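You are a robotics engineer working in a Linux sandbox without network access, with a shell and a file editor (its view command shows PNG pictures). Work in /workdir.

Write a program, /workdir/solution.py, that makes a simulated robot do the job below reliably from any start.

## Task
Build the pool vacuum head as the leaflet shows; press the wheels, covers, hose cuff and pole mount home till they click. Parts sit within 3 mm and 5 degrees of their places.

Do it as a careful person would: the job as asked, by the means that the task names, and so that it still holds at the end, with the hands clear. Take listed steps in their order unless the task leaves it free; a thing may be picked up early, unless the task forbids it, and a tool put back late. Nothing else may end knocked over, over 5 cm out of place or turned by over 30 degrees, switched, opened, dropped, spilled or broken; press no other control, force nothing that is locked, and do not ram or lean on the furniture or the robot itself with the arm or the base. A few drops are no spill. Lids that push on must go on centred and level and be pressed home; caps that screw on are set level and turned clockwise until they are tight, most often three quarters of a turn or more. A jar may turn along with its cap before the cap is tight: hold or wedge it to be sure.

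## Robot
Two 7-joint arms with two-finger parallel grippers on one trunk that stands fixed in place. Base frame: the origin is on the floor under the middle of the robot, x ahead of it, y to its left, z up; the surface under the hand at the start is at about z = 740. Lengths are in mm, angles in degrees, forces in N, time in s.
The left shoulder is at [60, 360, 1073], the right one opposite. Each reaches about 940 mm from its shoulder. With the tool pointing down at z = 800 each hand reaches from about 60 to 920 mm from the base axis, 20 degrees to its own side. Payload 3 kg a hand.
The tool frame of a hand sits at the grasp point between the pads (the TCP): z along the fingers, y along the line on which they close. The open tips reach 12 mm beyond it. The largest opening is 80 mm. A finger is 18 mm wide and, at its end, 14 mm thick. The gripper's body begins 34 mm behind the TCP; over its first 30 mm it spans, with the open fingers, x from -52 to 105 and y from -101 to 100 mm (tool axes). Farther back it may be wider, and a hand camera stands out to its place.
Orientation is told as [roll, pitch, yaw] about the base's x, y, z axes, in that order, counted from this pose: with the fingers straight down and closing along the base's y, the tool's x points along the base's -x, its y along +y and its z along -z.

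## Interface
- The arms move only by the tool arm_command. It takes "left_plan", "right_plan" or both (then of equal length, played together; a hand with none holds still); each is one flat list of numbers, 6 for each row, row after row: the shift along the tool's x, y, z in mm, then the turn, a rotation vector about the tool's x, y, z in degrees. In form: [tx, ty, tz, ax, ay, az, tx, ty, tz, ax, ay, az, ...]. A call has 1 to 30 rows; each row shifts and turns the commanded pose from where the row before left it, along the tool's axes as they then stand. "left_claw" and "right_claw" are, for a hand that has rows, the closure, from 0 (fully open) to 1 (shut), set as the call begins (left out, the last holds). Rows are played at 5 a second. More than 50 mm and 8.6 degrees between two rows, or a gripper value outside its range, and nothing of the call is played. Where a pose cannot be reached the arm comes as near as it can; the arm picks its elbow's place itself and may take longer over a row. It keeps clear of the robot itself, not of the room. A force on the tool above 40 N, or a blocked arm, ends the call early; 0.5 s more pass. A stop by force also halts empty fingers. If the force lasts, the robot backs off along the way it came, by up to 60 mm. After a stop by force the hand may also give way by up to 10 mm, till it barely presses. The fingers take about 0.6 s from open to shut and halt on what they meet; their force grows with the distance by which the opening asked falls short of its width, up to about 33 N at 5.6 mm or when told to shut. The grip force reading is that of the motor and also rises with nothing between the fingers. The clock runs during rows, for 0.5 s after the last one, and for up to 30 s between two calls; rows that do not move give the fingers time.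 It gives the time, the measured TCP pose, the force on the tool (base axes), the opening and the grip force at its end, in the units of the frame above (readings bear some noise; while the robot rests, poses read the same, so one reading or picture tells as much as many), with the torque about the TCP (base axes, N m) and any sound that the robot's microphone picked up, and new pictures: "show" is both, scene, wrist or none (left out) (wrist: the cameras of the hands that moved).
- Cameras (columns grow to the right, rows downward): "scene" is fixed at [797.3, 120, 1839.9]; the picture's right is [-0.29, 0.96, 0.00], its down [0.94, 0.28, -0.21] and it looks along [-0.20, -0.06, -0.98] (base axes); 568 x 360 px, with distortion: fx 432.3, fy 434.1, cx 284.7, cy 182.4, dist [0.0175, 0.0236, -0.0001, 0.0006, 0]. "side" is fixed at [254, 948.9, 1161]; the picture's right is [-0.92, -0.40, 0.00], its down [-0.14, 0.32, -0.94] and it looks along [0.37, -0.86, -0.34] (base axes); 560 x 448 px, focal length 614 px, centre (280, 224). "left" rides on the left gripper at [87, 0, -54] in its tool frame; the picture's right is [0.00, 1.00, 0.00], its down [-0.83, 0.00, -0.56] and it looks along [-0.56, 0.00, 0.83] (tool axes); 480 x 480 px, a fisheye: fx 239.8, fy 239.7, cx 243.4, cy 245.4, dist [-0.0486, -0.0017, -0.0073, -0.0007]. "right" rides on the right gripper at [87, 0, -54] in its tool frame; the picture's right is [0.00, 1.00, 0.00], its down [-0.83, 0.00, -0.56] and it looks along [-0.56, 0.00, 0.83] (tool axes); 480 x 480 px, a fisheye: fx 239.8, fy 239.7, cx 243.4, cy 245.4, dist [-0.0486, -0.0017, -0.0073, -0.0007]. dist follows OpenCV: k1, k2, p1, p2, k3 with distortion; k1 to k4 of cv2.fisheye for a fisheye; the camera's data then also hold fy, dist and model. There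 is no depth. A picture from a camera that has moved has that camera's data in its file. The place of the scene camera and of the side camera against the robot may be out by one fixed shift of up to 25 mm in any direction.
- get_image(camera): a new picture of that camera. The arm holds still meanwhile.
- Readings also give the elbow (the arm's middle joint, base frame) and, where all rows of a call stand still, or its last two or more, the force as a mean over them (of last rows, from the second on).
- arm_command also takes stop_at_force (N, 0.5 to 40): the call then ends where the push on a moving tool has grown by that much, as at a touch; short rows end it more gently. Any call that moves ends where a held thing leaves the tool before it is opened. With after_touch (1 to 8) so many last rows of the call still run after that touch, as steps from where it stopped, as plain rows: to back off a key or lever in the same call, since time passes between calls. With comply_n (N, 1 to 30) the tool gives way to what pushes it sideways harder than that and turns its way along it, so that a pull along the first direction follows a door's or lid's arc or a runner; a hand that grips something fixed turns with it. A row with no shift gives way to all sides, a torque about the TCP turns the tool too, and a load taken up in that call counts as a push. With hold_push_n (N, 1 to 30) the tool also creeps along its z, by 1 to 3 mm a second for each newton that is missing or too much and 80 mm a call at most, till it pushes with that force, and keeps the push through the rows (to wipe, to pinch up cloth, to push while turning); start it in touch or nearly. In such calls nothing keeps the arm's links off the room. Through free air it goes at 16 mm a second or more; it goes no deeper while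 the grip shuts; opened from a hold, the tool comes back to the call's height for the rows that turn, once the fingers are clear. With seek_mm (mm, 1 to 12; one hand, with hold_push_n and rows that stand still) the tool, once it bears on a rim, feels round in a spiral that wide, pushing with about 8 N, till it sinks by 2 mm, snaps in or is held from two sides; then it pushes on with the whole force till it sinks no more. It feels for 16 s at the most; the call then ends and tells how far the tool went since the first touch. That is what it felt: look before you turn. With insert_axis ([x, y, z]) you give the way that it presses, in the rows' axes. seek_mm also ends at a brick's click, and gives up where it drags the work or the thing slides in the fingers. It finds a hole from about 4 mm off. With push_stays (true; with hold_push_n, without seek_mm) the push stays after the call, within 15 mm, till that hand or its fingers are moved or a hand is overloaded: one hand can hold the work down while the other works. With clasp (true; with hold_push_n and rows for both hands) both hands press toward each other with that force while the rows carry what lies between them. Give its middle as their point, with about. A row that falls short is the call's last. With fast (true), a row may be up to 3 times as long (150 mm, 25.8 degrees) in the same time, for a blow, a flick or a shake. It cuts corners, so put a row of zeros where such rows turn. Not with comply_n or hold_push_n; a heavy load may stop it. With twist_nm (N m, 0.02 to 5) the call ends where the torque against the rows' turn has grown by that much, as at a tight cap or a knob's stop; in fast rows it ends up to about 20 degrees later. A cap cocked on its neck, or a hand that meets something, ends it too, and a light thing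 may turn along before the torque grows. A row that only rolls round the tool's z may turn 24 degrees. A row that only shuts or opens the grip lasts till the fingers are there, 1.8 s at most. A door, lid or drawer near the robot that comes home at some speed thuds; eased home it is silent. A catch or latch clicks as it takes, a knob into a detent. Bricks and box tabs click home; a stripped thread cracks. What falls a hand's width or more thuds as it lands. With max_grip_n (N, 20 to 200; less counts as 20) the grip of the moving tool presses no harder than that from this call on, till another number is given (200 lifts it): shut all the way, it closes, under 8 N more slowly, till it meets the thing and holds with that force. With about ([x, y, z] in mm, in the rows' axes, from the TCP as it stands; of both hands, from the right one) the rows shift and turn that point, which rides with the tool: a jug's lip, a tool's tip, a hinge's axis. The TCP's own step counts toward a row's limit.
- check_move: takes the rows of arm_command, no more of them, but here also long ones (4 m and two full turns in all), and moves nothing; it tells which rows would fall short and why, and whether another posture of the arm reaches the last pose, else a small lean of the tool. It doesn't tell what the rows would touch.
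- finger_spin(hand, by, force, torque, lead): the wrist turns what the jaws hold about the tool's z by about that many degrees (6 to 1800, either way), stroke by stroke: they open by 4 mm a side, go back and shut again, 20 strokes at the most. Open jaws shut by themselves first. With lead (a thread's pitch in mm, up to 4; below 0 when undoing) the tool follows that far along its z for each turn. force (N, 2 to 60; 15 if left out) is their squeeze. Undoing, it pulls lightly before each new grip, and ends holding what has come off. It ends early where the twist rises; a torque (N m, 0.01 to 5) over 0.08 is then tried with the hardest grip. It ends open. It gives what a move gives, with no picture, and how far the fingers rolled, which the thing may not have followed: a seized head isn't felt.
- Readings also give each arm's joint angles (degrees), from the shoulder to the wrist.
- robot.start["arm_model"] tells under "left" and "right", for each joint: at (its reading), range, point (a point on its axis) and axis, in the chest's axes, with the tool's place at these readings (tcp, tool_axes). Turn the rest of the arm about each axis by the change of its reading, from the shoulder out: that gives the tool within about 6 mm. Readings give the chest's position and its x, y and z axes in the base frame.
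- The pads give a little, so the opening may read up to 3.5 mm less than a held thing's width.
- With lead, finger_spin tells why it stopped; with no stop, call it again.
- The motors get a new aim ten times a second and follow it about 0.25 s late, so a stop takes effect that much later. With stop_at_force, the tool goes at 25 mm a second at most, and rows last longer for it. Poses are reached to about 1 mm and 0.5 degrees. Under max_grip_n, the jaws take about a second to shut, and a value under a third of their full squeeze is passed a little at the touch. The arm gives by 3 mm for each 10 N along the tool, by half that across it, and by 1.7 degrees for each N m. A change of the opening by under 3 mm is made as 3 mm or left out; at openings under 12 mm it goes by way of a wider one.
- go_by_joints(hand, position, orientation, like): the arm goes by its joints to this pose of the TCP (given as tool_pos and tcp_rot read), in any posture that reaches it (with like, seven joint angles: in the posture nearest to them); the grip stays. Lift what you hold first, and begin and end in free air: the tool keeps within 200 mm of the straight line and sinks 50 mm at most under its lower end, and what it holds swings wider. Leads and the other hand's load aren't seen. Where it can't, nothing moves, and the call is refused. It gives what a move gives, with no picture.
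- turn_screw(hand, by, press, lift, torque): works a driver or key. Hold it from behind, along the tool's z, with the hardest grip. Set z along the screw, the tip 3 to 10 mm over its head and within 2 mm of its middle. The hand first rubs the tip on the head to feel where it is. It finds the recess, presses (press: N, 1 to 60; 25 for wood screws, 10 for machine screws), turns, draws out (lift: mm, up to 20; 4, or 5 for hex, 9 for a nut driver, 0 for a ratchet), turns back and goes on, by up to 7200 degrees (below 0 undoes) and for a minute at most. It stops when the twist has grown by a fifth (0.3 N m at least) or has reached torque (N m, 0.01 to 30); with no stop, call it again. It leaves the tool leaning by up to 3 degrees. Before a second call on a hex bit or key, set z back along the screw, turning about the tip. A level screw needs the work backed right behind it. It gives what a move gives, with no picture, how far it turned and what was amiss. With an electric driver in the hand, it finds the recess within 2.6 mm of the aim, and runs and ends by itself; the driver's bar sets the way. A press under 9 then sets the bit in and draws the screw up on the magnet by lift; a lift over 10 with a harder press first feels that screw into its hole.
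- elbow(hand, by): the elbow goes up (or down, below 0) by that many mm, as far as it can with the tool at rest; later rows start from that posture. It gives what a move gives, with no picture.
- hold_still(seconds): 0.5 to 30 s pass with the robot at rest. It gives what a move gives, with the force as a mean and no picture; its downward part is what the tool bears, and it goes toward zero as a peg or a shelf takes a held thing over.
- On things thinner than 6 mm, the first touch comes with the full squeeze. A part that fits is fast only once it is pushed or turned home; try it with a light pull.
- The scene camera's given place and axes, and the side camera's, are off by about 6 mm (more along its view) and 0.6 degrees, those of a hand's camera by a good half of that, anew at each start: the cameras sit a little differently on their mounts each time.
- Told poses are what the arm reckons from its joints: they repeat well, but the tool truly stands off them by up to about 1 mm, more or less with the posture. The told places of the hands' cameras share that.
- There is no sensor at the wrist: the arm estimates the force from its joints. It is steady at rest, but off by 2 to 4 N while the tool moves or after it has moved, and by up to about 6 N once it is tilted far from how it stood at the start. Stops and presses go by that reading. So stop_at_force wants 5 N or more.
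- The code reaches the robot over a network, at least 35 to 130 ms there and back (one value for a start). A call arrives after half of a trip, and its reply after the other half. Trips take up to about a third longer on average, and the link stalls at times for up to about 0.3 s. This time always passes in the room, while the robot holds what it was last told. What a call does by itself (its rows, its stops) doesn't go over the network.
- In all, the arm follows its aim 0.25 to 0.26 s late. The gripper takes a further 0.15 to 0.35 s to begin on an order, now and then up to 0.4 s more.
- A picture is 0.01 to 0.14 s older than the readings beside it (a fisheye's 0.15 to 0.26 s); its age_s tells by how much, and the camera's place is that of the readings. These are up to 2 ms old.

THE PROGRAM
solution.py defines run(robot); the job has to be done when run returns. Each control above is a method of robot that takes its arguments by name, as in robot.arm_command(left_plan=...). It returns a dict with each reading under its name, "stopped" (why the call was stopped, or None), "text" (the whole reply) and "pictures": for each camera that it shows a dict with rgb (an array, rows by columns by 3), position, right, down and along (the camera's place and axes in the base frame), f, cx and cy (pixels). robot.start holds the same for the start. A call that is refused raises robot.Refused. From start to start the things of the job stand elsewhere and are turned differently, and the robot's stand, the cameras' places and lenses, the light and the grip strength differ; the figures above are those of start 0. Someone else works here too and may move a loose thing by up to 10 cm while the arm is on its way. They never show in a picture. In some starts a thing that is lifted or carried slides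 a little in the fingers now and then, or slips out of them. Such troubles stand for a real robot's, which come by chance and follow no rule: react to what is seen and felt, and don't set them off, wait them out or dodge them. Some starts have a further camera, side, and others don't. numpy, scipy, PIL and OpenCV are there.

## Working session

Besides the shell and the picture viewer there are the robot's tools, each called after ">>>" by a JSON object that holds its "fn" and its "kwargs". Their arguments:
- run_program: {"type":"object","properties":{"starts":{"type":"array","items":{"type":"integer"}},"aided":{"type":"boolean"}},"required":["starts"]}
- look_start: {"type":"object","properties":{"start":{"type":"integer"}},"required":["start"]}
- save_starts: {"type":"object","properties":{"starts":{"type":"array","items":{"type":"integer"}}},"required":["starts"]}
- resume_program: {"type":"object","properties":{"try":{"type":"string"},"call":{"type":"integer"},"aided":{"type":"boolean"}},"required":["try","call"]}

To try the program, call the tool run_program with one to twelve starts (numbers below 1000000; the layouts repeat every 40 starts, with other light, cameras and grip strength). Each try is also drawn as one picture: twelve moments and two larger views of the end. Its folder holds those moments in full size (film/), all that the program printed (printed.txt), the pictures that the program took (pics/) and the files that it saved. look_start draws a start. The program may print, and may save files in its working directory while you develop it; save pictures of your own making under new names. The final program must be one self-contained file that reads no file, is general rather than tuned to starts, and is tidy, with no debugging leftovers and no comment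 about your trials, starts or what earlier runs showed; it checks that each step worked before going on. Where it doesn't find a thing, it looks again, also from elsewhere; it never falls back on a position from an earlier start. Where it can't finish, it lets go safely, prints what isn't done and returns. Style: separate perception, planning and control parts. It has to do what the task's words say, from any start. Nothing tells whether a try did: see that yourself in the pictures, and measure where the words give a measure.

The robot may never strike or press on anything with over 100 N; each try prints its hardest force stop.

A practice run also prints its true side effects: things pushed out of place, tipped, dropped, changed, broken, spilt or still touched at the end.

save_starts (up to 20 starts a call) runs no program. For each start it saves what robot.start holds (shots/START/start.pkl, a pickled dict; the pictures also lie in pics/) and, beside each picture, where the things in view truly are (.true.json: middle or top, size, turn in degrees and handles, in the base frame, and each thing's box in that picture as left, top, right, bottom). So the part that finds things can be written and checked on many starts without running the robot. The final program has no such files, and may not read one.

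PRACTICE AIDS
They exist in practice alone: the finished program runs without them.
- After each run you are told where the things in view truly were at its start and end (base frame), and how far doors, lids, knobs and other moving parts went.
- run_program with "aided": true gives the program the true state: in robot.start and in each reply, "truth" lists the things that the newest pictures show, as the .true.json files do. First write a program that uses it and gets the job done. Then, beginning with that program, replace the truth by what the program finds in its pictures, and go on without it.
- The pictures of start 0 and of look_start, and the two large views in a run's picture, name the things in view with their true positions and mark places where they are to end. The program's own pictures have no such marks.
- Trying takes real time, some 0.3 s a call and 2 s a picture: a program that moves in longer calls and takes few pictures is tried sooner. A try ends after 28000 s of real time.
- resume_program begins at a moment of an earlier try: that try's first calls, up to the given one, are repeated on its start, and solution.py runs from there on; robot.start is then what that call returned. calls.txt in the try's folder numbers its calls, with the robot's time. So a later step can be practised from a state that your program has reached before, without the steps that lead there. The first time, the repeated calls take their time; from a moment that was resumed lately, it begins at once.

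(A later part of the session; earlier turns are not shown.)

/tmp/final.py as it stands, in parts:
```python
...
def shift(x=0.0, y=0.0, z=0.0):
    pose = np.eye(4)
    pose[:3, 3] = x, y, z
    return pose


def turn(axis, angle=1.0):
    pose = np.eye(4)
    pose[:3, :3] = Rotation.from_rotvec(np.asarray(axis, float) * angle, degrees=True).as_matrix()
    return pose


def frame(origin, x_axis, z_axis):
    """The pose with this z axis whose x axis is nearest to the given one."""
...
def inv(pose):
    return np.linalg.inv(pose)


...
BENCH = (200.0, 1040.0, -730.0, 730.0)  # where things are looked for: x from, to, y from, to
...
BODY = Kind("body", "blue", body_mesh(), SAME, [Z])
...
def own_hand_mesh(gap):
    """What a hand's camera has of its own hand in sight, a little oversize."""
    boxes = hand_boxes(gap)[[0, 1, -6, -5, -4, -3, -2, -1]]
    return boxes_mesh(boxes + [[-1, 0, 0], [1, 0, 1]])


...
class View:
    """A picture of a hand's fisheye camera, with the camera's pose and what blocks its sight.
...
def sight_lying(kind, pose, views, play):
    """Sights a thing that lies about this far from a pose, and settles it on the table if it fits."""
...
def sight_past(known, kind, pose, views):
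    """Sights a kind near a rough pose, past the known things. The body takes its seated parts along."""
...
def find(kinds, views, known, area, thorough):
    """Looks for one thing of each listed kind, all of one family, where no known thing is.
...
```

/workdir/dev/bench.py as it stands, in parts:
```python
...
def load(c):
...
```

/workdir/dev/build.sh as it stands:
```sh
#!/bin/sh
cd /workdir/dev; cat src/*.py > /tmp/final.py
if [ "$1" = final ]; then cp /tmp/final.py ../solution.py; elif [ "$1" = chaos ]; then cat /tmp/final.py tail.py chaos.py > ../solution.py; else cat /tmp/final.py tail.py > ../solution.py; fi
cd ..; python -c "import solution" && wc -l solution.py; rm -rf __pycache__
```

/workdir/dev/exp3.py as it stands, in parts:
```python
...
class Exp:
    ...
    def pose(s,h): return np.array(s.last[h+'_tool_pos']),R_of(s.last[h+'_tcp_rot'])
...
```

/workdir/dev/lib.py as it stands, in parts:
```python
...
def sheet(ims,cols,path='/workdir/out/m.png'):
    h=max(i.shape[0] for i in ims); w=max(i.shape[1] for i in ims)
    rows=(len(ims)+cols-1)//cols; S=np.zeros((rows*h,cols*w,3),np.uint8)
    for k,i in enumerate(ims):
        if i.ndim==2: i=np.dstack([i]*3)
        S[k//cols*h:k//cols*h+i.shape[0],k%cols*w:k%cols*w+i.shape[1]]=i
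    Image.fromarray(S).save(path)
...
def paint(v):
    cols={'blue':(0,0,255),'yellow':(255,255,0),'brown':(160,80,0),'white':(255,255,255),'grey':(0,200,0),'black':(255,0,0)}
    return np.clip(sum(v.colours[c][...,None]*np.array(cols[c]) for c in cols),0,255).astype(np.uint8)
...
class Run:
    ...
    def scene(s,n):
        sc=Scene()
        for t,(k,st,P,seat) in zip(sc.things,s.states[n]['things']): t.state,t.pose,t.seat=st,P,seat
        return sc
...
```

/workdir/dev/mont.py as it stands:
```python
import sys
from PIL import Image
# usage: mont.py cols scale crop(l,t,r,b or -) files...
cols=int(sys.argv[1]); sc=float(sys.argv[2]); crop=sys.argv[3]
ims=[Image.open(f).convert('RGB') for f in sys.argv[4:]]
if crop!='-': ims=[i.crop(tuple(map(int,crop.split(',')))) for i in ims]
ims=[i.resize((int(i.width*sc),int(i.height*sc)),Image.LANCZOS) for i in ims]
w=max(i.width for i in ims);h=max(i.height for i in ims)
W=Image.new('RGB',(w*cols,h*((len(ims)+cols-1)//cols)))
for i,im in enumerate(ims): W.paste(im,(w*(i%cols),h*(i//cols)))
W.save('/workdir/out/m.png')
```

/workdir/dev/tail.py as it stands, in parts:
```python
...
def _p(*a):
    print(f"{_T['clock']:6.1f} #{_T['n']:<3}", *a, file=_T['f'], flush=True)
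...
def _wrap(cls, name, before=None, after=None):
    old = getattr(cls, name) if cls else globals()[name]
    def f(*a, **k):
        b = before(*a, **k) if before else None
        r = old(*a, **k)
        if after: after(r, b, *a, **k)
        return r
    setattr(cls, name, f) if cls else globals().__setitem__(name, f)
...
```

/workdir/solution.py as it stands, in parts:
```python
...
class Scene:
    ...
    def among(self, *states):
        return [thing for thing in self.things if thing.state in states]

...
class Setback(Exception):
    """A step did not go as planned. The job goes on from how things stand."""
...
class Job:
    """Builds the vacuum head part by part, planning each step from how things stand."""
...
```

>>> {"fn": "run_program", "kwargs": {"starts": [206,207,208,209,210,211,212,213,240,214,215,216], "aided": false}}

```text
start 206: the program ran to its end; ended at 1383 s after 603 calls; force stops 0; side effects: none; picture: runs/034_start206/film.png
truly, at the start (base frame, mm): vacuum head body middle [724.0, 101.0, 755.0], turned -99.0 degrees; ballast weight middle [564.0, -5.0, 748.0], turned -15.0 degrees; ballast weight middle [824.0, -137.0, 748.0], turned -104.0 degrees; ballast weight middle [482.0, 40.0, 748.0], turned 82.0 degrees; ballast weight middle [574.0, -83.0, 748.0], turned -102.0 degrees; wheel middle [525.0, 169.0, 754.0], turned 162.0 degrees; wheel middle [496.0, 441.0, 754.0], turned 149.0 degrees; wheel middle [440.0, 240.0, 754.0], turned 165.0 degrees; wheel middle [913.0, 339.0, 754.0], turned -128.0 degrees; weight cover middle [683.0, -223.0, 750.0], turned -66.0 degrees; weight cover middle [770.0, -393.0, 750.0], turned -143.0 degrees; hose cuff middle [922.0, 434.0, 761.0], turned -171.0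 degrees; pole mount middle [739.0, 421.0, 754.0], turned -18.0 degrees; wheel holder middle [640.0, 355.0, 758.0], turned -90.0 degrees
truly, at the end (base frame, mm): vacuum head body middle [726.0, 102.0, 755.0], turned -100.0 degrees; ballast weight middle [772.0, 162.0, 761.0], turned -100.0 degrees; ballast weight middle [747.0, 29.0, 761.0], turned -99.0 degrees; ballast weight middle [705.0, 174.0, 761.0], turned -100.0 degrees; ballast weight middle [681.0, 41.0, 761.0], turned -100.0 degrees; wheel middle [660.0, -11.0, 763.0], turned 80.0 degrees; wheel middle [751.0, -26.0, 763.0], turned -100.0 degrees; wheel middle [702.0, 230.0, 763.0], turned 80.0 degrees; wheel middle [793.0, 214.0, 763.0], turned -99.0 degrees; weight cover middle [715.0, 35.0, 763.0], turned -100.0 degrees; weight cover middle [738.0, 169.0, 763.0], turned -100.0 degrees; hose cuff middle [701.0, 106.0, 783.0], turned -135.0 degrees; pole mount middle [770.0, 94.0, 803.0], turned 80.0 degrees
Setback: the wheel slipped out of the fingers.
Setback: the wheel is no longer where it was.
Setback: the weight is no longer where it was.
Setback: the weight slipped out of the fingers.
Setback: the weight would not go in.
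Setback: the hose cuff is no longer where it was.
Setback: the hose cuff has slid in the fingers.
Setback: the pole mount can't be brought to its seat as it is.
Setback: the pole mount slipped out of the fingers.
Setback: the pole mount slipped out of the fingers.
The vacuum head is built.

start 207: the program ran to its end; ended at 934 s after 434 calls; force stops 0; side effects: none; picture: runs/034_start207/film.png
truly, at the start (base frame, mm): vacuum head body middle [597.0, 14.0, 755.0], turned -87.0 degrees; ballast weight middle [381.0, -222.0, 748.0], turned -47.0 degrees; ballast weight middle [463.0, -14.0, 748.0], turned -155.0 degrees; ballast weight middle [753.0, 4.0, 748.0], turned 67.0 degrees; ballast weight middle [768.0, -138.0, 748.0], turned 66.0 degrees; wheel middle [747.0, 82.0, 754.0], turned -45.0 degrees; wheel middle [460.0, 369.0, 754.0], turned -163.0 degrees; wheel middle [742.0, 172.0, 754.0], turned -108.0 degrees; wheel middle [581.0, 443.0, 754.0], turned 117.0 degrees; weight cover middle [564.0, -240.0, 750.0], turned 66.0 degrees; weight cover middle [528.0, -338.0, 750.0], turned 73.0 degrees; hose cuff middle [444.0, 184.0, 761.0], turned 166.0 degrees; pole mount middle [823.0, 319.0, 754.0], turned -34.0 degrees; wheel holder middle [590.0, 305.0, 758.0], turned -90.0 degrees
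truly, at the end (base frame, mm): vacuum head body middle [601.0, 16.0, 755.0], turned -86.0 degrees; ballast weight middle [571.0, -55.0, 761.0], turned 94.0 degrees; ballast weight middle [630.0, 85.0, 761.0], turned -86.0 degrees; ballast weight middle [562.0, 81.0, 761.0], turned 94.0 degrees; ballast weight middle [638.0, -49.0, 761.0], turned 94.0 degrees; wheel middle [639.0, 141.0, 763.0], turned -86.0 degrees; wheel middle [547.0, 135.0, 763.0], turned -86.0 degrees; wheel middle [563.0, -109.0, 763.0], turned -86.0 degrees; wheel middle [654.0, -103.0, 763.0], turned -86.0 degrees; weight cover middle [596.0, 84.0, 763.0], turned -86.0 degrees; weight cover middle [605.0, -52.0, 763.0], turned -86.0 degrees; hose cuff middle [575.0, 14.0, 783.0], turned -137.0 degrees; pole mount middle [645.0, 19.0, 803.0], turned -86.0 degrees; wheel holder middle [590.0, 305.0, 758.0], turned -90.0 degrees
Setback: the hose cuff slipped out of the fingers.
The vacuum head is built.

start 208: the program ran to its end; ended at 879 s after 409 calls; force stops 0; side effects: none; picture: runs/034_start208/film.png
truly, at the start (base frame, mm): vacuum head body middle [610.0, 0.0, 755.0], turned -90.0 degrees; ballast weight middle [597.0, -505.0, 748.0], turned 131.0 degrees; ballast weight middle [406.0, -130.0, 748.0], turned -34.0 degrees; ballast weight middle [571.0, -316.0, 748.0], turned 96.0 degrees; ballast weight middle [565.0, -440.0, 748.0], turned 81.0 degrees; wheel middle [409.0, 68.0, 754.0], turned 86.0 degrees; wheel middle [450.0, 240.0, 754.0], turned -76.0 degrees; wheel middle [529.0, 371.0, 754.0], turned -177.0 degrees; wheel middle [423.0, -37.0, 754.0], turned 171.0 degrees; weight cover middle [710.0, -343.0, 750.0], turned -81.0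 degrees; weight cover middle [769.0, -210.0, 750.0], turned -174.0 degrees; hose cuff middle [822.0, 273.0, 761.0], turned -116.0 degrees; pole mount middle [778.0, 142.0, 754.0], turned 33.0 degrees; wheel holder middle [590.0, 255.0, 758.0], turned -90.0 degrees
truly, at the end (base frame, mm): vacuum head body middle [613.0, -4.0, 755.0], turned -89.0 degrees; ballast weight middle [645.0, 65.0, 761.0], turned -89.0 degrees; ballast weight middle [578.0, 64.0, 761.0], turned -89.0 degrees; ballast weight middle [647.0, -71.0, 761.0], turned -89.0 degrees; ballast weight middle [579.0, -72.0, 761.0], turned -89.0 degrees; wheel middle [568.0, -126.0, 763.0], turned 90.0 degrees; wheel middle [566.0, 118.0, 763.0], turned 91.0 degrees; wheel middle [660.0, -126.0, 763.0], turned 91.0 degrees; wheel middle [658.0, 118.0, 763.0], turned -90.0 degrees; weight cover middle [613.0, -72.0, 763.0], turned -89.0 degrees; weight cover middle [612.0, 64.0, 763.0], turned 91.0 degrees; hose cuff middle [587.0, -4.0, 783.0], turned 166.0 degrees; pole mount middle [657.0, -4.0, 803.0], turned 91.0 degrees
The vacuum head is built.

start 209: the program ran to its end; ended at 1139 s after 515 calls; force stops 0; side effects: none; picture: runs/034_start209/film.png
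truly, at the start (base frame, mm): vacuum head body middle [431.0, 166.0, 755.0], turned -178.0 degrees; ballast weight middle [634.0, 102.0, 748.0], turned -168.0 degrees; ballast weight middle [726.0, 62.0, 748.0], turned -57.0 degrees; ballast weight middle [730.0, 150.0, 748.0], turned 79.0 degrees; ballast weight middle [645.0, -88.0, 748.0], turned -16.0 degrees; wheel middle [770.0, 378.0, 754.0], turned -38.0 degrees; wheel middle [578.0, 536.0, 754.0], turned -3.0 degrees; wheel middle [668.0, 283.0, 754.0], turned 140.0 degrees; wheel middle [739.0, 242.0, 754.0], turned -151.0 degrees; weight cover middle [483.0, -30.0, 750.0], turned -165.0 degrees; weight cover middle [494.0, -226.0, 750.0], turned 66.0 degrees; hose cuff middle [431.0, 391.0, 761.0], turned 176.0 degrees; pole mount middle [740.0, 483.0, 754.0], turned -164.0 degrees; wheel holder middle [590.0, 405.0, 758.0], turned -90.0 degrees
truly, at the end (base frame, mm): vacuum head body middle [432.0, 168.0, 755.0], turned -178.0 degrees; ballast weight middle [363.0, 200.0, 761.0], turned -178.0 degrees; ballast weight middle [366.0, 132.0, 761.0], turned 2.0 degrees; ballast weight middle [498.0, 204.0, 761.0], turned 2.0 degrees; ballast weight middle [501.0, 136.0, 761.0], turned 2.0 degrees; wheel middle [556.0, 127.0, 763.0], turned 2.0 degrees; wheel middle [308.0, 209.0, 763.0], turned -178.0 degrees; wheel middle [552.0, 219.0, 763.0], turned -178.0 degrees; wheel middle [312.0, 117.0, 763.0], turned -178.0 degrees; weight cover middle [500.0, 171.0, 763.0], turned -178.0 degrees; weight cover middle [364.0, 165.0, 763.0], turned 2.0 degrees; hose cuff middle [431.0, 194.0, 783.0], turned 122.0 degrees; pole mount middle [434.0, 124.0, 803.0], turned -178.0 degrees; wheel holder middle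 [590.0, 405.0, 758.0], turned -90.0 degrees
Setback: the weight slipped out of the fingers.
Setback: the weight can't be brought to its seat as it is.
Setback: the weight would not go in.
The vacuum head is built.

start 210: the program ran to its end; ended at 887 s after 405 calls; force stops 0; side effects: none; picture: runs/034_start210/film.png
truly, at the start (base frame, mm): vacuum head body middle [662.0, 56.0, 755.0], turned -91.0 degrees; ballast weight middle [689.0, -198.0, 748.0], turned 69.0 degrees; ballast weight middle [504.0, -78.0, 748.0], turned -157.0 degrees; ballast weight middle [784.0, 16.0, 748.0], turned -159.0 degrees; ballast weight middle [674.0, -140.0, 748.0], turned 74.0 degrees; wheel middle [645.0, 413.0, 754.0], turned -82.0 degrees; wheel middle [771.0, 399.0, 754.0], turned 33.0 degrees; wheel middle [515.0, 37.0, 754.0], turned 152.0 degrees; wheel middle [760.0, 256.0, 754.0], turned -156.0 degrees; weight cover middle [668.0, -440.0, 750.0], turned -90.0 degrees; weight cover middle [778.0, -328.0, 750.0], turned -51.0 degrees; hose cuff middle [872.0, 453.0, 761.0], turned -7.0 degrees; pole mount middle [513.0, 194.0, 754.0], turned -24.0 degrees; wheel holder middle [640.0, 305.0, 758.0], turned -90.0 degrees
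truly, at the end (base frame, mm): vacuum head body middle [663.0, 57.0, 755.0], turned -91.0 degrees; ballast weight middle [694.0, -11.0, 761.0], turned 89.0 degrees; ballast weight middle [698.0, 124.0, 761.0], turned -92.0 degrees; ballast weight middle [631.0, 125.0, 761.0], turned 89.0 degrees; ballast weight middle [627.0, -9.0, 761.0], turned -91.0 degrees; wheel middle [613.0, -63.0, 763.0], turned -91.0 degrees; wheel middle [705.0, -66.0, 763.0], turned -91.0 degrees; wheel middle [712.0, 178.0, 763.0], turned -92.0 degrees; wheel middle [620.0, 180.0, 763.0], turned 89.0 degrees; weight cover middle [664.0, 125.0, 763.0], turned -91.0 degrees; weight cover middle [661.0, -11.0, 763.0], turned 89.0 degrees; hose cuff middle [637.0, 58.0, 783.0], turned -91.0 degrees; pole mount middle [707.0, 56.0, 803.0], turned -91.0 degrees
The vacuum head is built.

start 211: the program ran to its end; ended at 986 s after 454 calls; force stops 0; side effects: none; picture: runs/034_start211/film.png
truly, at the start (base frame, mm): vacuum head body middle [601.0, 10.0, 755.0], turned -92.0 degrees; ballast weight middle [623.0, -246.0, 748.0], turned -18.0 degrees; ballast weight middle [477.0, -198.0, 748.0], turned -106.0 degrees; ballast weight middle [816.0, -254.0, 748.0], turned 179.0 degrees; ballast weight middle [731.0, -129.0, 748.0], turned -49.0 degrees; wheel middle [383.0, 204.0, 754.0], turned 62.0 degrees; wheel middle [756.0, 109.0, 754.0], turned 146.0 degrees; wheel middle [759.0, 217.0, 754.0], turned 31.0 degrees; wheel middle [438.0, 300.0, 754.0], turned -32.0 degrees; weight cover middle [728.0, -422.0, 750.0], turned -80.0 degrees; weight cover middle [482.0, -320.0, 750.0], turned 2.0 degrees; hose cuff middle [731.0, -40.0, 761.0], turned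 -87.0 degrees; pole mount middle [713.0, 430.0, 754.0], turned -152.0 degrees; wheel holder middle [590.0, 305.0, 758.0], turned -90.0 degrees
truly, at the end (base frame, mm): vacuum head body middle [605.0, 4.0, 755.0], turned -93.0 degrees; ballast weight middle [567.0, -61.0, 761.0], turned 87.0 degrees; ballast weight middle [574.0, 75.0, 761.0], turned -93.0 degrees; ballast weight middle [634.0, -64.0, 761.0], turned -93.0 degrees; ballast weight middle [642.0, 71.0, 761.0], turned 87.0 degrees; wheel middle [657.0, 124.0, 763.0], turned 87.0 degrees; wheel middle [552.0, -115.0, 763.0], turned -92.0 degrees; wheel middle [644.0, -120.0, 763.0], turned 87.0 degrees; wheel middle [565.0, 129.0, 763.0], turned 87.0 degrees; weight cover middle [601.0, -63.0, 763.0], turned 87.0 degrees; weight cover middle [608.0, 72.0, 763.0], turned -93.0 degrees; hose cuff middle [579.0, 6.0, 783.0], turned 161.0 degrees; pole mount middle [649.0, 2.0, 803.0], turned -93.0 degrees; wheel holder middle [590.0, 305.0, 758.0], turned -90.0 degrees
Setback: the weight slipped out of the fingers.
Setback: the pole mount slipped out of the fingers.
The vacuum head is built.

start 212: the program ran to its end; ended at 924 s after 420 calls; force stops 0; side effects: none; picture: runs/034_start212/film.png
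truly, at the start (base frame, mm): vacuum head body middle [591.0, 53.0, 755.0], turned -90.0 degrees; ballast weight middle [565.0, -345.0, 748.0], turned 164.0 degrees; ballast weight middle [723.0, -99.0, 748.0], turned -145.0 degrees; ballast weight middle [390.0, -53.0, 748.0], turned -73.0 degrees; ballast weight middle [724.0, -15.0, 748.0], turned -102.0 degrees; wheel middle [590.0, 437.0, 754.0], turned -36.0 degrees; wheel middle [712.0, 410.0, 754.0], turned -114.0 degrees; wheel middle [858.0, 257.0, 754.0], turned -49.0 degrees; wheel middle [779.0, 336.0, 754.0], turned 57.0 degrees; weight cover middle [481.0, -201.0, 750.0], turned 159.0 degrees; weight cover middle [682.0, -310.0, 750.0], turned 46.0 degrees; hose cuff middle [425.0, 399.0, 761.0], turned -32.0 degrees; pole mount middle [819.0, 441.0, 754.0], turned -149.0 degrees; wheel holder middle [590.0, 305.0, 758.0], turned -90.0 degrees; leaflet middle [887.0, -70.0, 873.0], turned -87.0 degrees
truly, at the end (base frame, mm): vacuum head body middle [590.0, 54.0, 755.0], turned -89.0 degrees; ballast weight middle [625.0, -13.0, 761.0], turned -89.0 degrees; ballast weight middle [555.0, 121.0, 761.0], turned 91.0 degrees; ballast weight middle [557.0, -14.0, 761.0], turned -89.0 degrees; ballast weight middle [623.0, 122.0, 761.0], turned -89.0 degrees; wheel middle [541.0, 175.0, 763.0], turned -89.0 degrees; wheel middle [547.0, -69.0, 763.0], turned 91.0 degrees; wheel middle [633.0, 177.0, 763.0], turned -89.0 degrees; wheel middle [639.0, -67.0, 763.0], turned -89.0 degrees; weight cover middle [588.0, 122.0, 763.0], turned 91.0 degrees; weight cover middle [591.0, -14.0, 763.0], turned -89.0 degrees; hose cuff middle [564.0, 53.0, 783.0], turned 148.0 degrees; pole mount middle [634.0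, 55.0, 803.0], turned 92.0 degrees; wheel holder middle [590.0, 305.0, 758.0], turned -90.0 degrees
The vacuum head is built.

start 213: the program ran to its end; ended at 1066 s after 470 calls; force stops 0; side effects: none; picture: runs/034_start213/film.png
truly, at the start (base frame, mm): vacuum head body middle [476.0, 97.0, 755.0], turned 91.0 degrees; ballast weight middle [710.0, 117.0, 748.0], turned -132.0 degrees; ballast weight middle [681.0, -7.0, 748.0], turned -149.0 degrees; ballast weight middle [809.0, 130.0, 748.0], turned 94.0 degrees; ballast weight middle [615.0, -32.0, 748.0], turned 3.0 degrees; wheel middle [687.0, 210.0, 754.0], turned 60.0 degrees; wheel middle [503.0, 366.0, 754.0], turned 129.0 degrees; wheel middle [572.0, 492.0, 754.0], turned 63.0 degrees; wheel middle [905.0, 456.0, 754.0], turned 173.0 degrees; weight cover middle [825.0, -207.0, 750.0], turned -41.0 degrees; weight cover middle [600.0, -330.0, 750.0], turned -79.0 degrees; hose cuff middle [774.0, -45.0, 761.0], turned 134.0 degrees; pole mount middle [713.0, 484.0, 754.0], turned 9.0 degrees; wheel holder middle [640.0, 355.0, 758.0], turned -90.0 degrees
truly, at the end (base frame, mm): vacuum head body middle [477.0, 101.0, 755.0], turned 91.0 degrees; ballast weight middle [509.0, 169.0, 761.0], turned 91.0 degrees; ballast weight middle [441.0, 169.0, 761.0], turned 91.0 degrees; ballast weight middle [444.0, 31.0, 761.0], turned 91.0 degrees; ballast weight middle [512.0, 33.0, 761.0], turned -89.0 degrees; wheel middle [526.0, -20.0, 763.0], turned -89.0 degrees; wheel middle [520.0, 224.0, 763.0], turned -89.0 degrees; wheel middle [434.0, -22.0, 763.0], turned -88.0 degrees; wheel middle [428.0, 222.0, 763.0], turned -89.0 degrees; weight cover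 middle [478.0, 33.0, 763.0], turned 92.0 degrees; weight cover middle [475.0, 169.0, 763.0], turned -88.0 degrees; hose cuff middle [503.0, 102.0, 783.0], turned -43.0 degrees; pole mount middle [433.0, 100.0, 803.0], turned 91.0 degrees
Setback: the wheel slipped out of the fingers.
Setback: the wheel is no longer where it was.
Setback: the wheel is no longer where it was.
Setback: the wheel is no longer where it was.
Setback: the wheel is no longer where it was.
Setback: the wheel is no longer where it was.
Setback: the way to the wheel is not free.
Setback: the way to the wheel is not free.
Setback: the way to the cover is not free.
The vacuum head is built.

start 240: the program ran to its end; ended at 1041 s after 456 calls; force stops 0; side effects: none; picture: runs/034_start240/film.png
truly, at the start (base frame, mm): vacuum head body middle [721.0, 123.0, 755.0], turned 83.0 degrees; ballast weight middle [470.0, 209.0, 748.0], turned -133.0 degrees; ballast weight middle [791.0, -93.0, 748.0], turned -148.0 degrees; ballast weight middle [540.0, 107.0, 748.0], turned -157.0 degrees; ballast weight middle [566.0, -139.0, 748.0], turned -87.0 degrees; wheel middle [527.0, 448.0, 754.0], turned -145.0 degrees; wheel middle [550.0, 307.0, 754.0], turned -8.0 degrees; wheel middle [547.0, 182.0, 754.0], turned 8.0 degrees; wheel middle [626.0, 506.0, 754.0], turned -163.0 degrees; weight cover middle [692.0, -310.0, 750.0], turned -175.0 degrees; weight cover middle [605.0, -246.0, 750.0], turned 162.0 degrees; hose cuff middle [703.0, 533.0, 761.0], turned 48.0 degrees; pole mount middle [778.0, 365.0, 754.0], turned -121.0 degrees; wheel holder middle [665.0, 365.0, 758.0], turned -92.0 degrees
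truly, at the end (base frame, mm): vacuum head body middle [725.0, 124.0, 755.0], turned 82.0 degrees; ballast weight middle [766.0, 187.0, 761.0], turned -98.0 degrees; ballast weight middle [750.0, 52.0, 761.0], turned 83.0 degrees; ballast weight middle [700.0, 196.0, 761.0], turned 82.0 degrees; ballast weight middle [682.0, 60.0, 761.0], turned 82.0 degrees; wheel middle [754.0, -3.0, 763.0], turned 83.0 degrees; wheel middle [663.0, 9.0, 763.0], turned 82.0 degrees; wheel middle [695.0, 251.0, 763.0], turned 83.0 degrees; wheel middle [786.0, 238.0, 763.0], turned -98.0 degrees; weight cover middle [734.0, 191.0, 763.0], turned -98.0 degrees; weight cover middle [716.0, 56.0, 763.0], turned -98.0 degrees; hose cuff middle [751.0, 120.0, 783.0], turned 36.0 degrees; pole mount middle [681.0, 129.0, 803.0], turned -98.0 degrees
Setback: the wheel is no longer where it was.
The vacuum head is built.

start 214: the program ran to its end; ended at 1658 s after 787 calls; force stops 0; side effects: none; picture: runs/034_start214/film.png
truly, at the start (base frame, mm): vacuum head body middle [582.0, -13.0, 755.0], turned -172.0 degrees; ballast weight middle [747.0, 135.0, 748.0], turned 105.0 degrees; ballast weight middle [797.0, -48.0, 748.0], turned 105.0 degrees; ballast weight middle [547.0, -248.0, 748.0], turned -37.0 degrees; ballast weight middle [662.0, -353.0, 748.0], turned -62.0 degrees; wheel middle [537.0, 441.0, 754.0], turned -130.0 degrees; wheel middle [417.0, 252.0, 754.0], turned 52.0 degrees; wheel middle [601.0, 146.0, 754.0], turned -108.0 degrees; wheel middle [776.0, 444.0, 754.0], turned 159.0 degrees; weight cover middle [809.0, -234.0, 750.0], turned -91.0 degrees; weight cover middle [573.0, -449.0, 750.0], turned -2.0 degrees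; hose cuff middle [488.0, 132.0, 761.0], turned -11.0 degrees; pole mount middle [793.0, 247.0, 754.0], turned 135.0 degrees; wheel holder middle [640.0, 305.0, 758.0], turned -90.0 degrees
truly, at the end (base frame, mm): vacuum head body middle [584.0, -12.0, 755.0], turned -171.0 degrees; ballast weight middle [646.0, 31.0, 761.0], turned -171.0 degrees; ballast weight middle [513.0, 10.0, 761.0], turned -171.0 degrees; ballast weight middle [522.0, -55.0, 761.0], turned 8.0 degrees; ballast weight middle [656.0, -34.0, 761.0], turned 9.0 degrees; wheel middle [471.0, -76.0, 763.0], turned 9.0 degrees; wheel middle [457.0, 15.0, 763.0], turned -171.0 degrees; wheel middle [698.0, 52.0, 763.0], turned -171.0 degrees; wheel middle [712.0, -38.0, 763.0], turned -171.0 degrees; weight cover middle [517.0, -22.0, 763.0], turned 9.0 degrees; weight cover middle [652.0, -1.0, 763.0], turned -171.0 degrees; hose cuff middle [419.0, 140.0, 769.0], turned -152.0 degrees; pole mount middle [793.0, 247.0, 754.0], turned 135.0 degrees
Setback: the hose cuff would not go in.
Setback: the hose cuff is no longer where it was.
Setback: a hose cuff is nowhere to be seen.
Setback: no hose cuff can be taken.
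Setback: the hose cuff would not go in.
Setback: the hose cuff would not go in.
Setback: the hose cuff would not go in.
Setback: the hose cuff would not go in.
Setback: the hose cuff would not go in.
Setback: the hose cuff would not go in.
Setback: the hose cuff would not go in.
Setback: the hose cuff would not go in.
Not fitted: 1 x hose cuff, 1 x pole mount.

start 215: the program ran to its end; ended at 863 s after 404 calls; force stops 0; side effects: none; picture: runs/034_start215/film.png
truly, at the start (base frame, mm): vacuum head body middle [510.0, 74.0, 755.0], turned 144.0 degrees; ballast weight middle [683.0, -170.0, 748.0], turned -86.0 degrees; ballast weight middle [719.0, -262.0, 748.0], turned -83.0 degrees; ballast weight middle [428.0, -134.0, 748.0], turned 160.0 degrees; ballast weight middle [617.0, -217.0, 748.0], turned 109.0 degrees; wheel middle [692.0, 292.0, 754.0], turned 51.0 degrees; wheel middle [771.0, 270.0, 754.0], turned -163.0 degrees; wheel middle [577.0, 471.0, 754.0], turned -156.0 degrees; wheel middle [748.0, 51.0, 754.0], turned -56.0 degrees; weight cover middle [594.0, -280.0, 750.0], turned -85.0 degrees; weight cover middle [414.0, -279.0, 750.0], turned -149.0 degrees; hose cuff middle [726.0, 162.0, 761.0], turned 94.0 degrees; pole mount middle [815.0, 464.0, 754.0], turned 11.0 degrees; wheel holder middle [590.0, 305.0, 758.0], turned -90.0 degrees
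truly, at the end (base frame, mm): vacuum head body middle [511.0, 73.0, 755.0], turned 144.0 degrees; ballast weight middle [436.0, 85.0, 761.0], turned 144.0 degrees; ballast weight middle [547.0, 6.0, 761.0], turned 145.0 degrees; ballast weight middle [476.0, 139.0, 761.0], turned 145.0 degrees; ballast weight middle [586.0, 61.0, 761.0], turned 145.0 degrees; wheel middle [584.0, -36.0, 763.0], turned 144.0 degrees; wheel middle [637.0, 39.0, 763.0], turned 144.0 degrees; wheel middle [385.0, 106.0, 763.0], turned -36.0 degrees; wheel middle [439.0, 181.0, 763.0], turned -36.0 degrees; weight cover middle [566.0, 33.0, 763.0], turned -36.0 degrees; weight cover middle [456.0, 112.0, 763.0], turned -36.0 degrees; hose cuff middle [526.0, 94.0, 783.0], turned -81.0 degrees; pole mount middle [486.0, 37.0, 803.0], turned 144.0 degrees; wheel holder middle [590.0, 305.0, 758.0], turned -90.0 degrees
The vacuum head is built.

start 216: the program ran to its end; ended at 994 s after 454 calls; force stops 0; side effects: none; picture: runs/034_start216/film.png
truly, at the start (base frame, mm): vacuum head body middle [534.0, 194.0, 755.0], turned -162.0 degrees; ballast weight middle [622.0, -40.0, 748.0], turned 37.0 degrees; ballast weight middle [672.0, -154.0, 748.0], turned 141.0 degrees; ballast weight middle [769.0, 158.0, 748.0], turned -123.0 degrees; ballast weight middle [581.0, -152.0, 748.0], turned -147.0 degrees; wheel middle [841.0, 408.0, 754.0], turned -106.0 degrees; wheel middle [885.0, 489.0, 754.0], turned 18.0 degrees; wheel middle [797.0, 234.0, 754.0], turned -32.0 degrees; wheel middle [545.0, 361.0, 754.0], turned 163.0 degrees; weight cover middle [764.0, -272.0, 750.0], turned 0.0 degrees; weight cover middle [760.0, -111.0, 750.0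], turned -175.0 degrees; hose cuff middle [855.0, 105.0, 761.0], turned -64.0 degrees; pole mount middle [682.0, 534.0, 754.0], turned -16.0 degrees; wheel holder middle [690.0, 405.0, 758.0], turned -90.0 degrees
truly, at the end (base frame, mm): vacuum head body middle [539.0, 195.0, 755.0], turned -162.0 degrees; ballast weight middle [593.0, 248.0, 761.0], turned 18.0 degrees; ballast weight middle [463.0, 206.0, 761.0], turned -162.0 degrees; ballast weight middle [613.0, 184.0, 761.0], turned -162.0 degrees; ballast weight middle [484.0, 142.0, 761.0], turned -162.0 degrees; wheel middle [641.0, 276.0, 763.0], turned 18.0 degrees; wheel middle [669.0, 189.0, 763.0], turned 18.0 degrees; wheel middle [408.0, 201.0, 763.0], turned -162.0 degrees; wheel middle [437.0, 114.0, 763.0], turned -162.0 degrees; weight cover middle [474.0, 174.0, 763.0], turned 18.0 degrees; weight cover middle [603.0, 216.0, 763.0], turned -162.0 degrees; hose cuff middle [531.0, 220.0, 783.0], turned -147.0 degrees; pole mount middle [552.0, 153.0, 803.0], turned -162.0 degrees
Setback: the weight is no longer where it was.
Setback: the weight slipped out of the fingers.
Setback: the hose cuff is no longer where it was.
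The vacuum head is built.
```

```bash
cd /workdir; P=runs/034_start214/pics; ls $P | grep png | awk -F_ '$1>330' | tr '\n' ' '; python3 dev/mont.py 6 0.62 - $(ls $P/*.png | awk -F/ '{split($NF,a,"_"); if (a[1]>330) print}' | head -30)
```

```text
338_right.png 340_right.png 342_right.png 346_right.png 348_right.png 354_right.png 356_right.png 367_right.png 371_left.png 373_left.png 381_left.png 384_left.png 384_right.png 392_right.png 394_right.png 398_right.png 402_right.png 407_right.png 411_right.png 415_right.png 420_right.png 428_left.png 430_left.png 433_left.png 436_left.png 438_left.png 440_left.png 443_left.png 445_left.png 447_left.png 449_left.png 451_left.png 453_left.png 456_right.png 458_right.png 460_right.png 462_right.png 464_right.png 466_right.png 470_left.png 472_left.png 475_left.png 477_left.png 483_left.png 485_left.png 489_left.png 494_left.png 498_left.png 502_left.png 506_left.png 511_left.png 518_left.png 520_left.png 523_left.png 525_left.png 531_left.png 533_left.png 537_left.png 541_left.png 545_left.png 550_left.png 554_left.png 559_left.png 565_left.png 567_left.png 571_left.png 573_left.png 579_left.png 581_left.png 585_left.png 589_left.png 593_left.png 597_left.png 601_left.png 607_left.png 613_left.png 615_left.png 618_left.png 620_left.png 626_left.png 629_left.png 633_left.png 637_left.png 641_left.png 645_left.png 649_left.png 654_left.png 660_left.png 662_left.png 666_left.png 668_left.png 674_left.png 676_left.png 680_left.png 684_left.png 688_left.png 692_left.png 696_left.png 701_left.png 708_left.png 710_left.png 713_left.png 715_left.png 721_left.png 723_left.png 727_left.png 731_left.png 735_left.png 739_left.png 744_left.png 749_left.png 755_left.png 757_left.png 760_left.png 762_left.png 768_left.png 770_left.png 775_left.png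 779_left.png 783_left.png 787_left.png 791_left.png 796_left.png 802_left.png 804_left.png 807_left.png 809_left.png 816_left.png 818_left.png 822_left.png 826_left.png 830_left.png 834_left.png 838_left.png 843_left.png 
```

View /workdir/out/m.png

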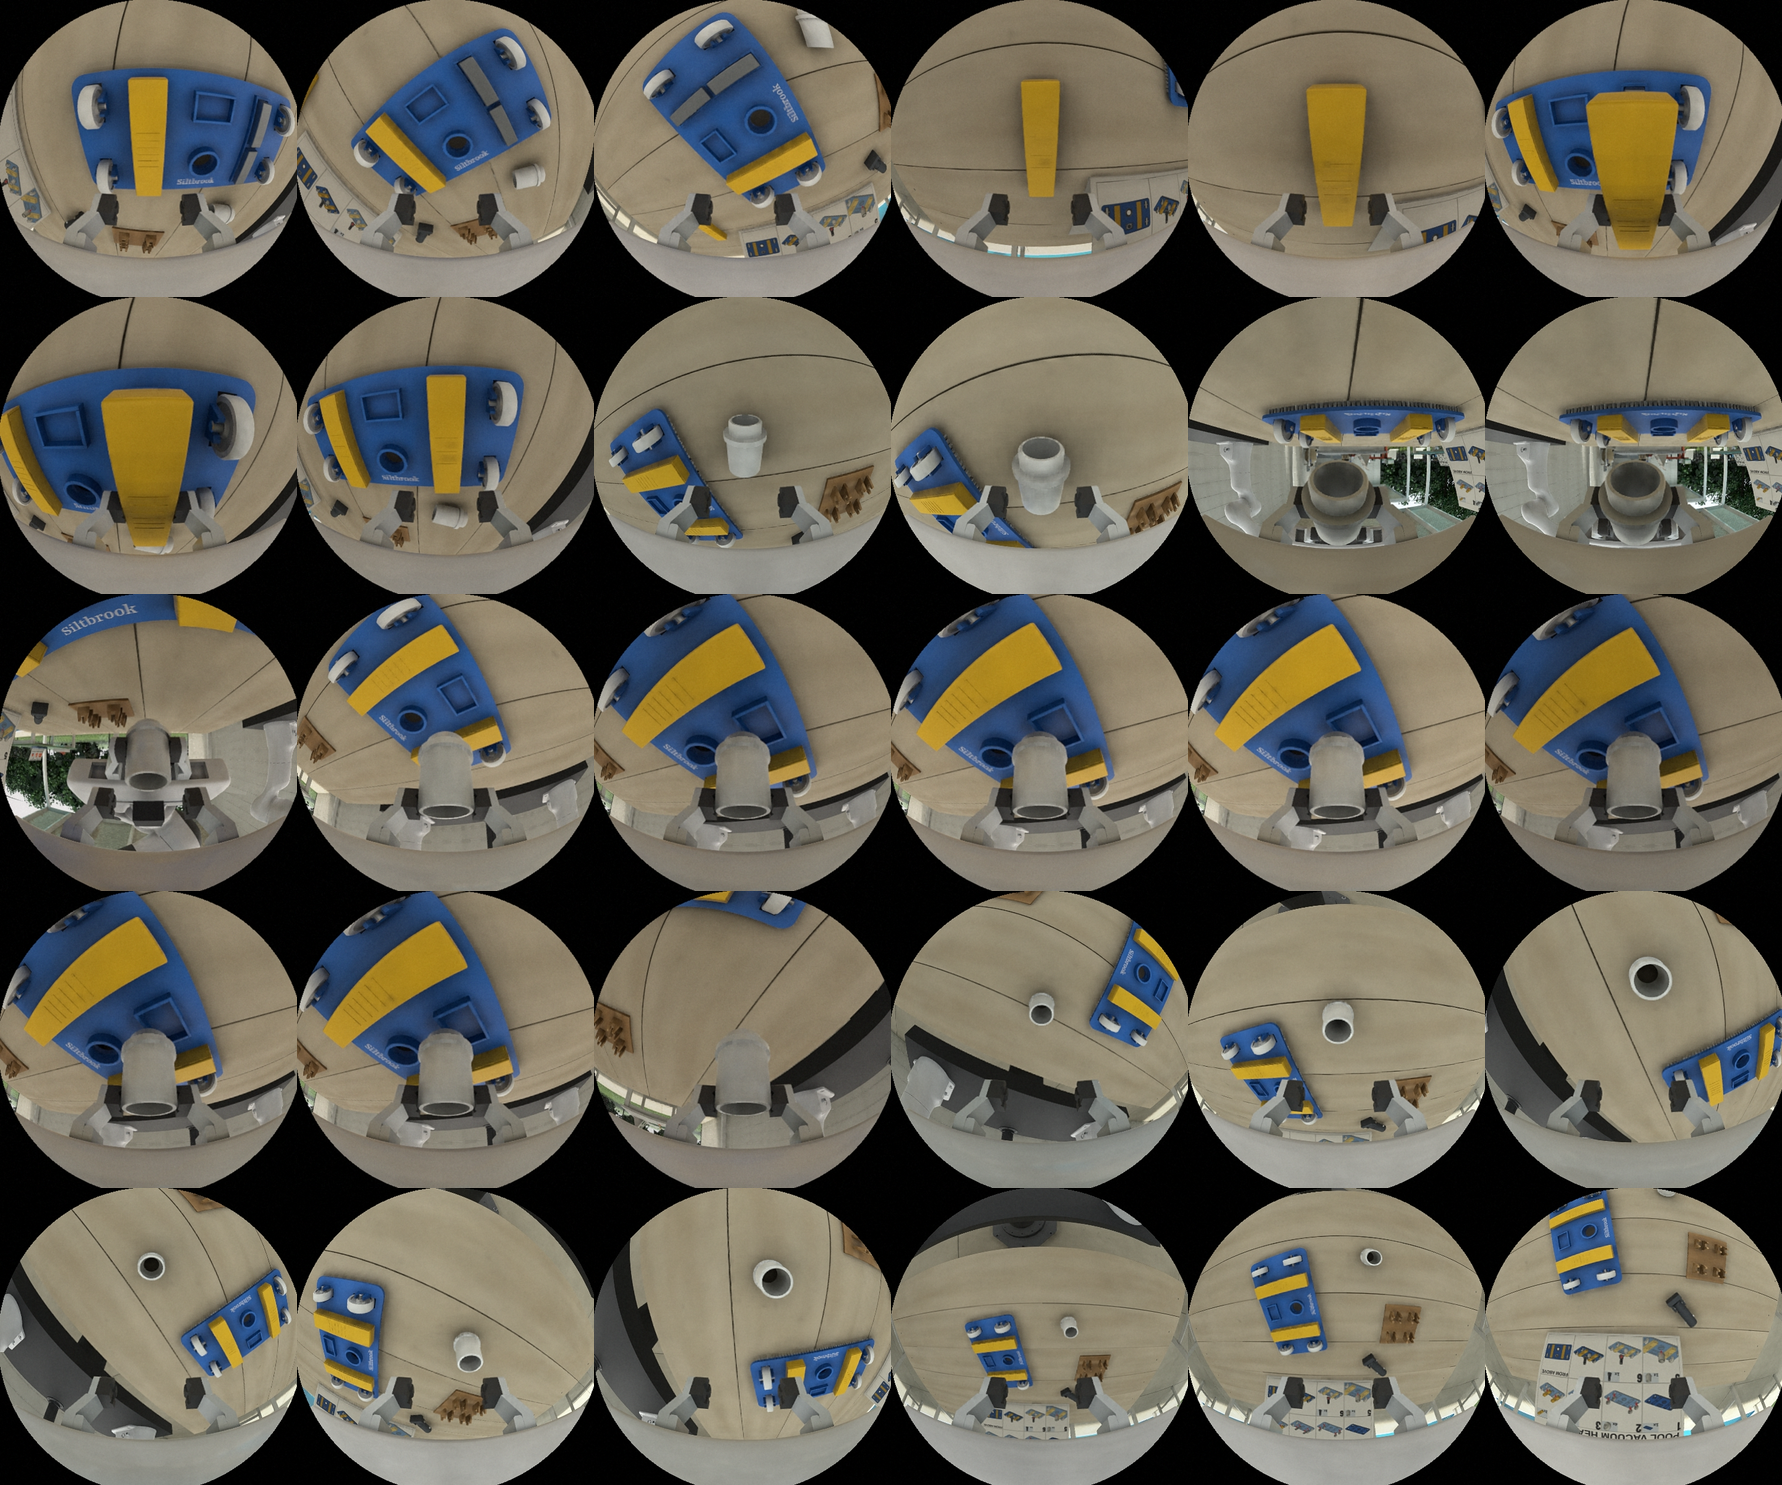

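```bash
cd /workdir/dev; cat > t10.py <<'E'
from lib import *
def pic(folder,name):
    d=json.load(open(f'/workdir/runs/{folder}/pics/{name}.json')); d['rgb']=np.array(Image.open(f'/workdir/runs/{folder}/pics/{name}.png').convert('RGB')); return d
F='034_start214'
names=sorted(f[:-4] for f in os.listdir(f'/workdir/runs/{F}/pics') if f.endswith('.png') and not f.startswith('000'))[:18]
P=[pic(F,n) for n in names]; V=[View(p,blockers=[(own_hand_mesh(80),frame(p['position'],p['right'],p['along'])@inv(frame((87,0,-54),(0,1,0),(-0.56,0,0.83))))]) for p in P]
true=shift(582,-13,740)@turn(Z,-172)
for label,vs in (('survey',V[:12]),('all',V)):
    o=find([BODY],vs,[],np.array(BENCH),False)[0]
    print(label,np.degrees(np.arctan2(o.pose[1,0],o.pose[0,0])).round(),o.quality, [round(sight_past([],BODY,p,vs).quality,3) for p in (true,true@turn(Z,180))])
ims=[]
for n,p,v in zip(names,P,V):
    if np.linalg.norm(v.eye-true[:3,3])<330:
        print(n,[round(sight_lying(BODY,q,[v],7).quality,3) for q in (true,true@turn(Z,180))]); ims+=[p['rgb'],paint(v)]
sheet([cv2.resize(i,None,fx=.9,fy=.9) for i in ims[:12]],4)
E
python3 t10.py
```

```text
survey -172.0 0.68602205254259 [np.float64(0.685), np.float64(0.563)]
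all -172.0 0.5358484053915124 [np.float64(0.547), np.float64(0.488)]
035_right [np.float64(0.835), np.float64(0.71)]
037_right [np.float64(0.827), np.float64(0.687)]
040_right [np.float64(0.829), np.float64(0.705)]
044_left [np.float64(0.838), np.float64(0.707)]
046_left [np.float64(0.862), np.float64(0.729)]
049_left [np.float64(0.862), np.float64(0.716)]
```

View /workdir/out/m.png

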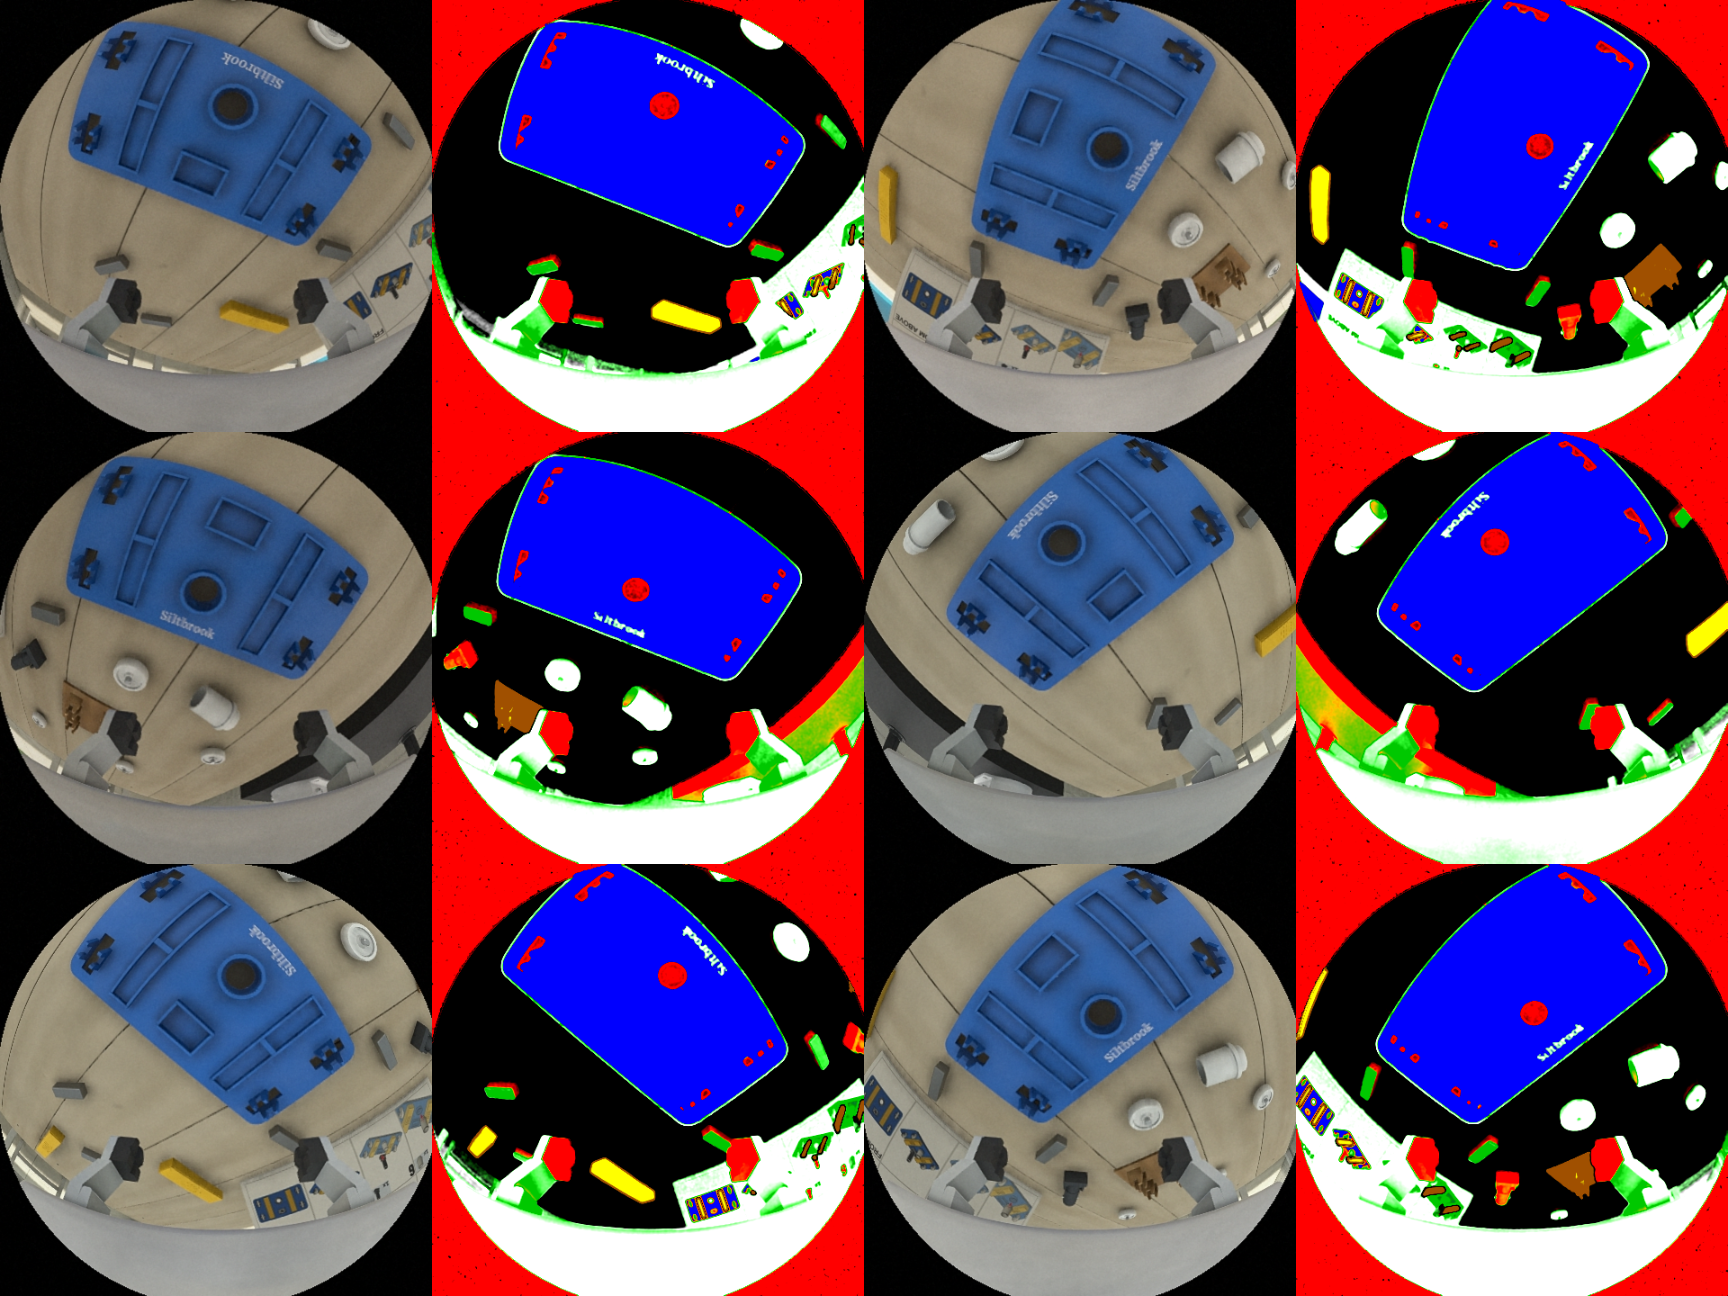

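```bash
cd /workdir/dev; cat > early.py <<'E'

# ---- development: stop after the first part, tracing the body's direction ----
_wrap(Scene, 'place', None, lambda r, b, s, t, P: t is s.body and _p('   BODY yaw', round(np.degrees(np.arctan2(t.pose[1, 0], t.pose[0, 0])))))
_adv = Job.advance
def _early(s):
    if s.scene.among('seated'): raise Setback('stop')
    _adv(s)
Job.advance = _early
E
./build.sh trace && cat early.py >> ../solution.py
```

```text
2246 solution.py
```

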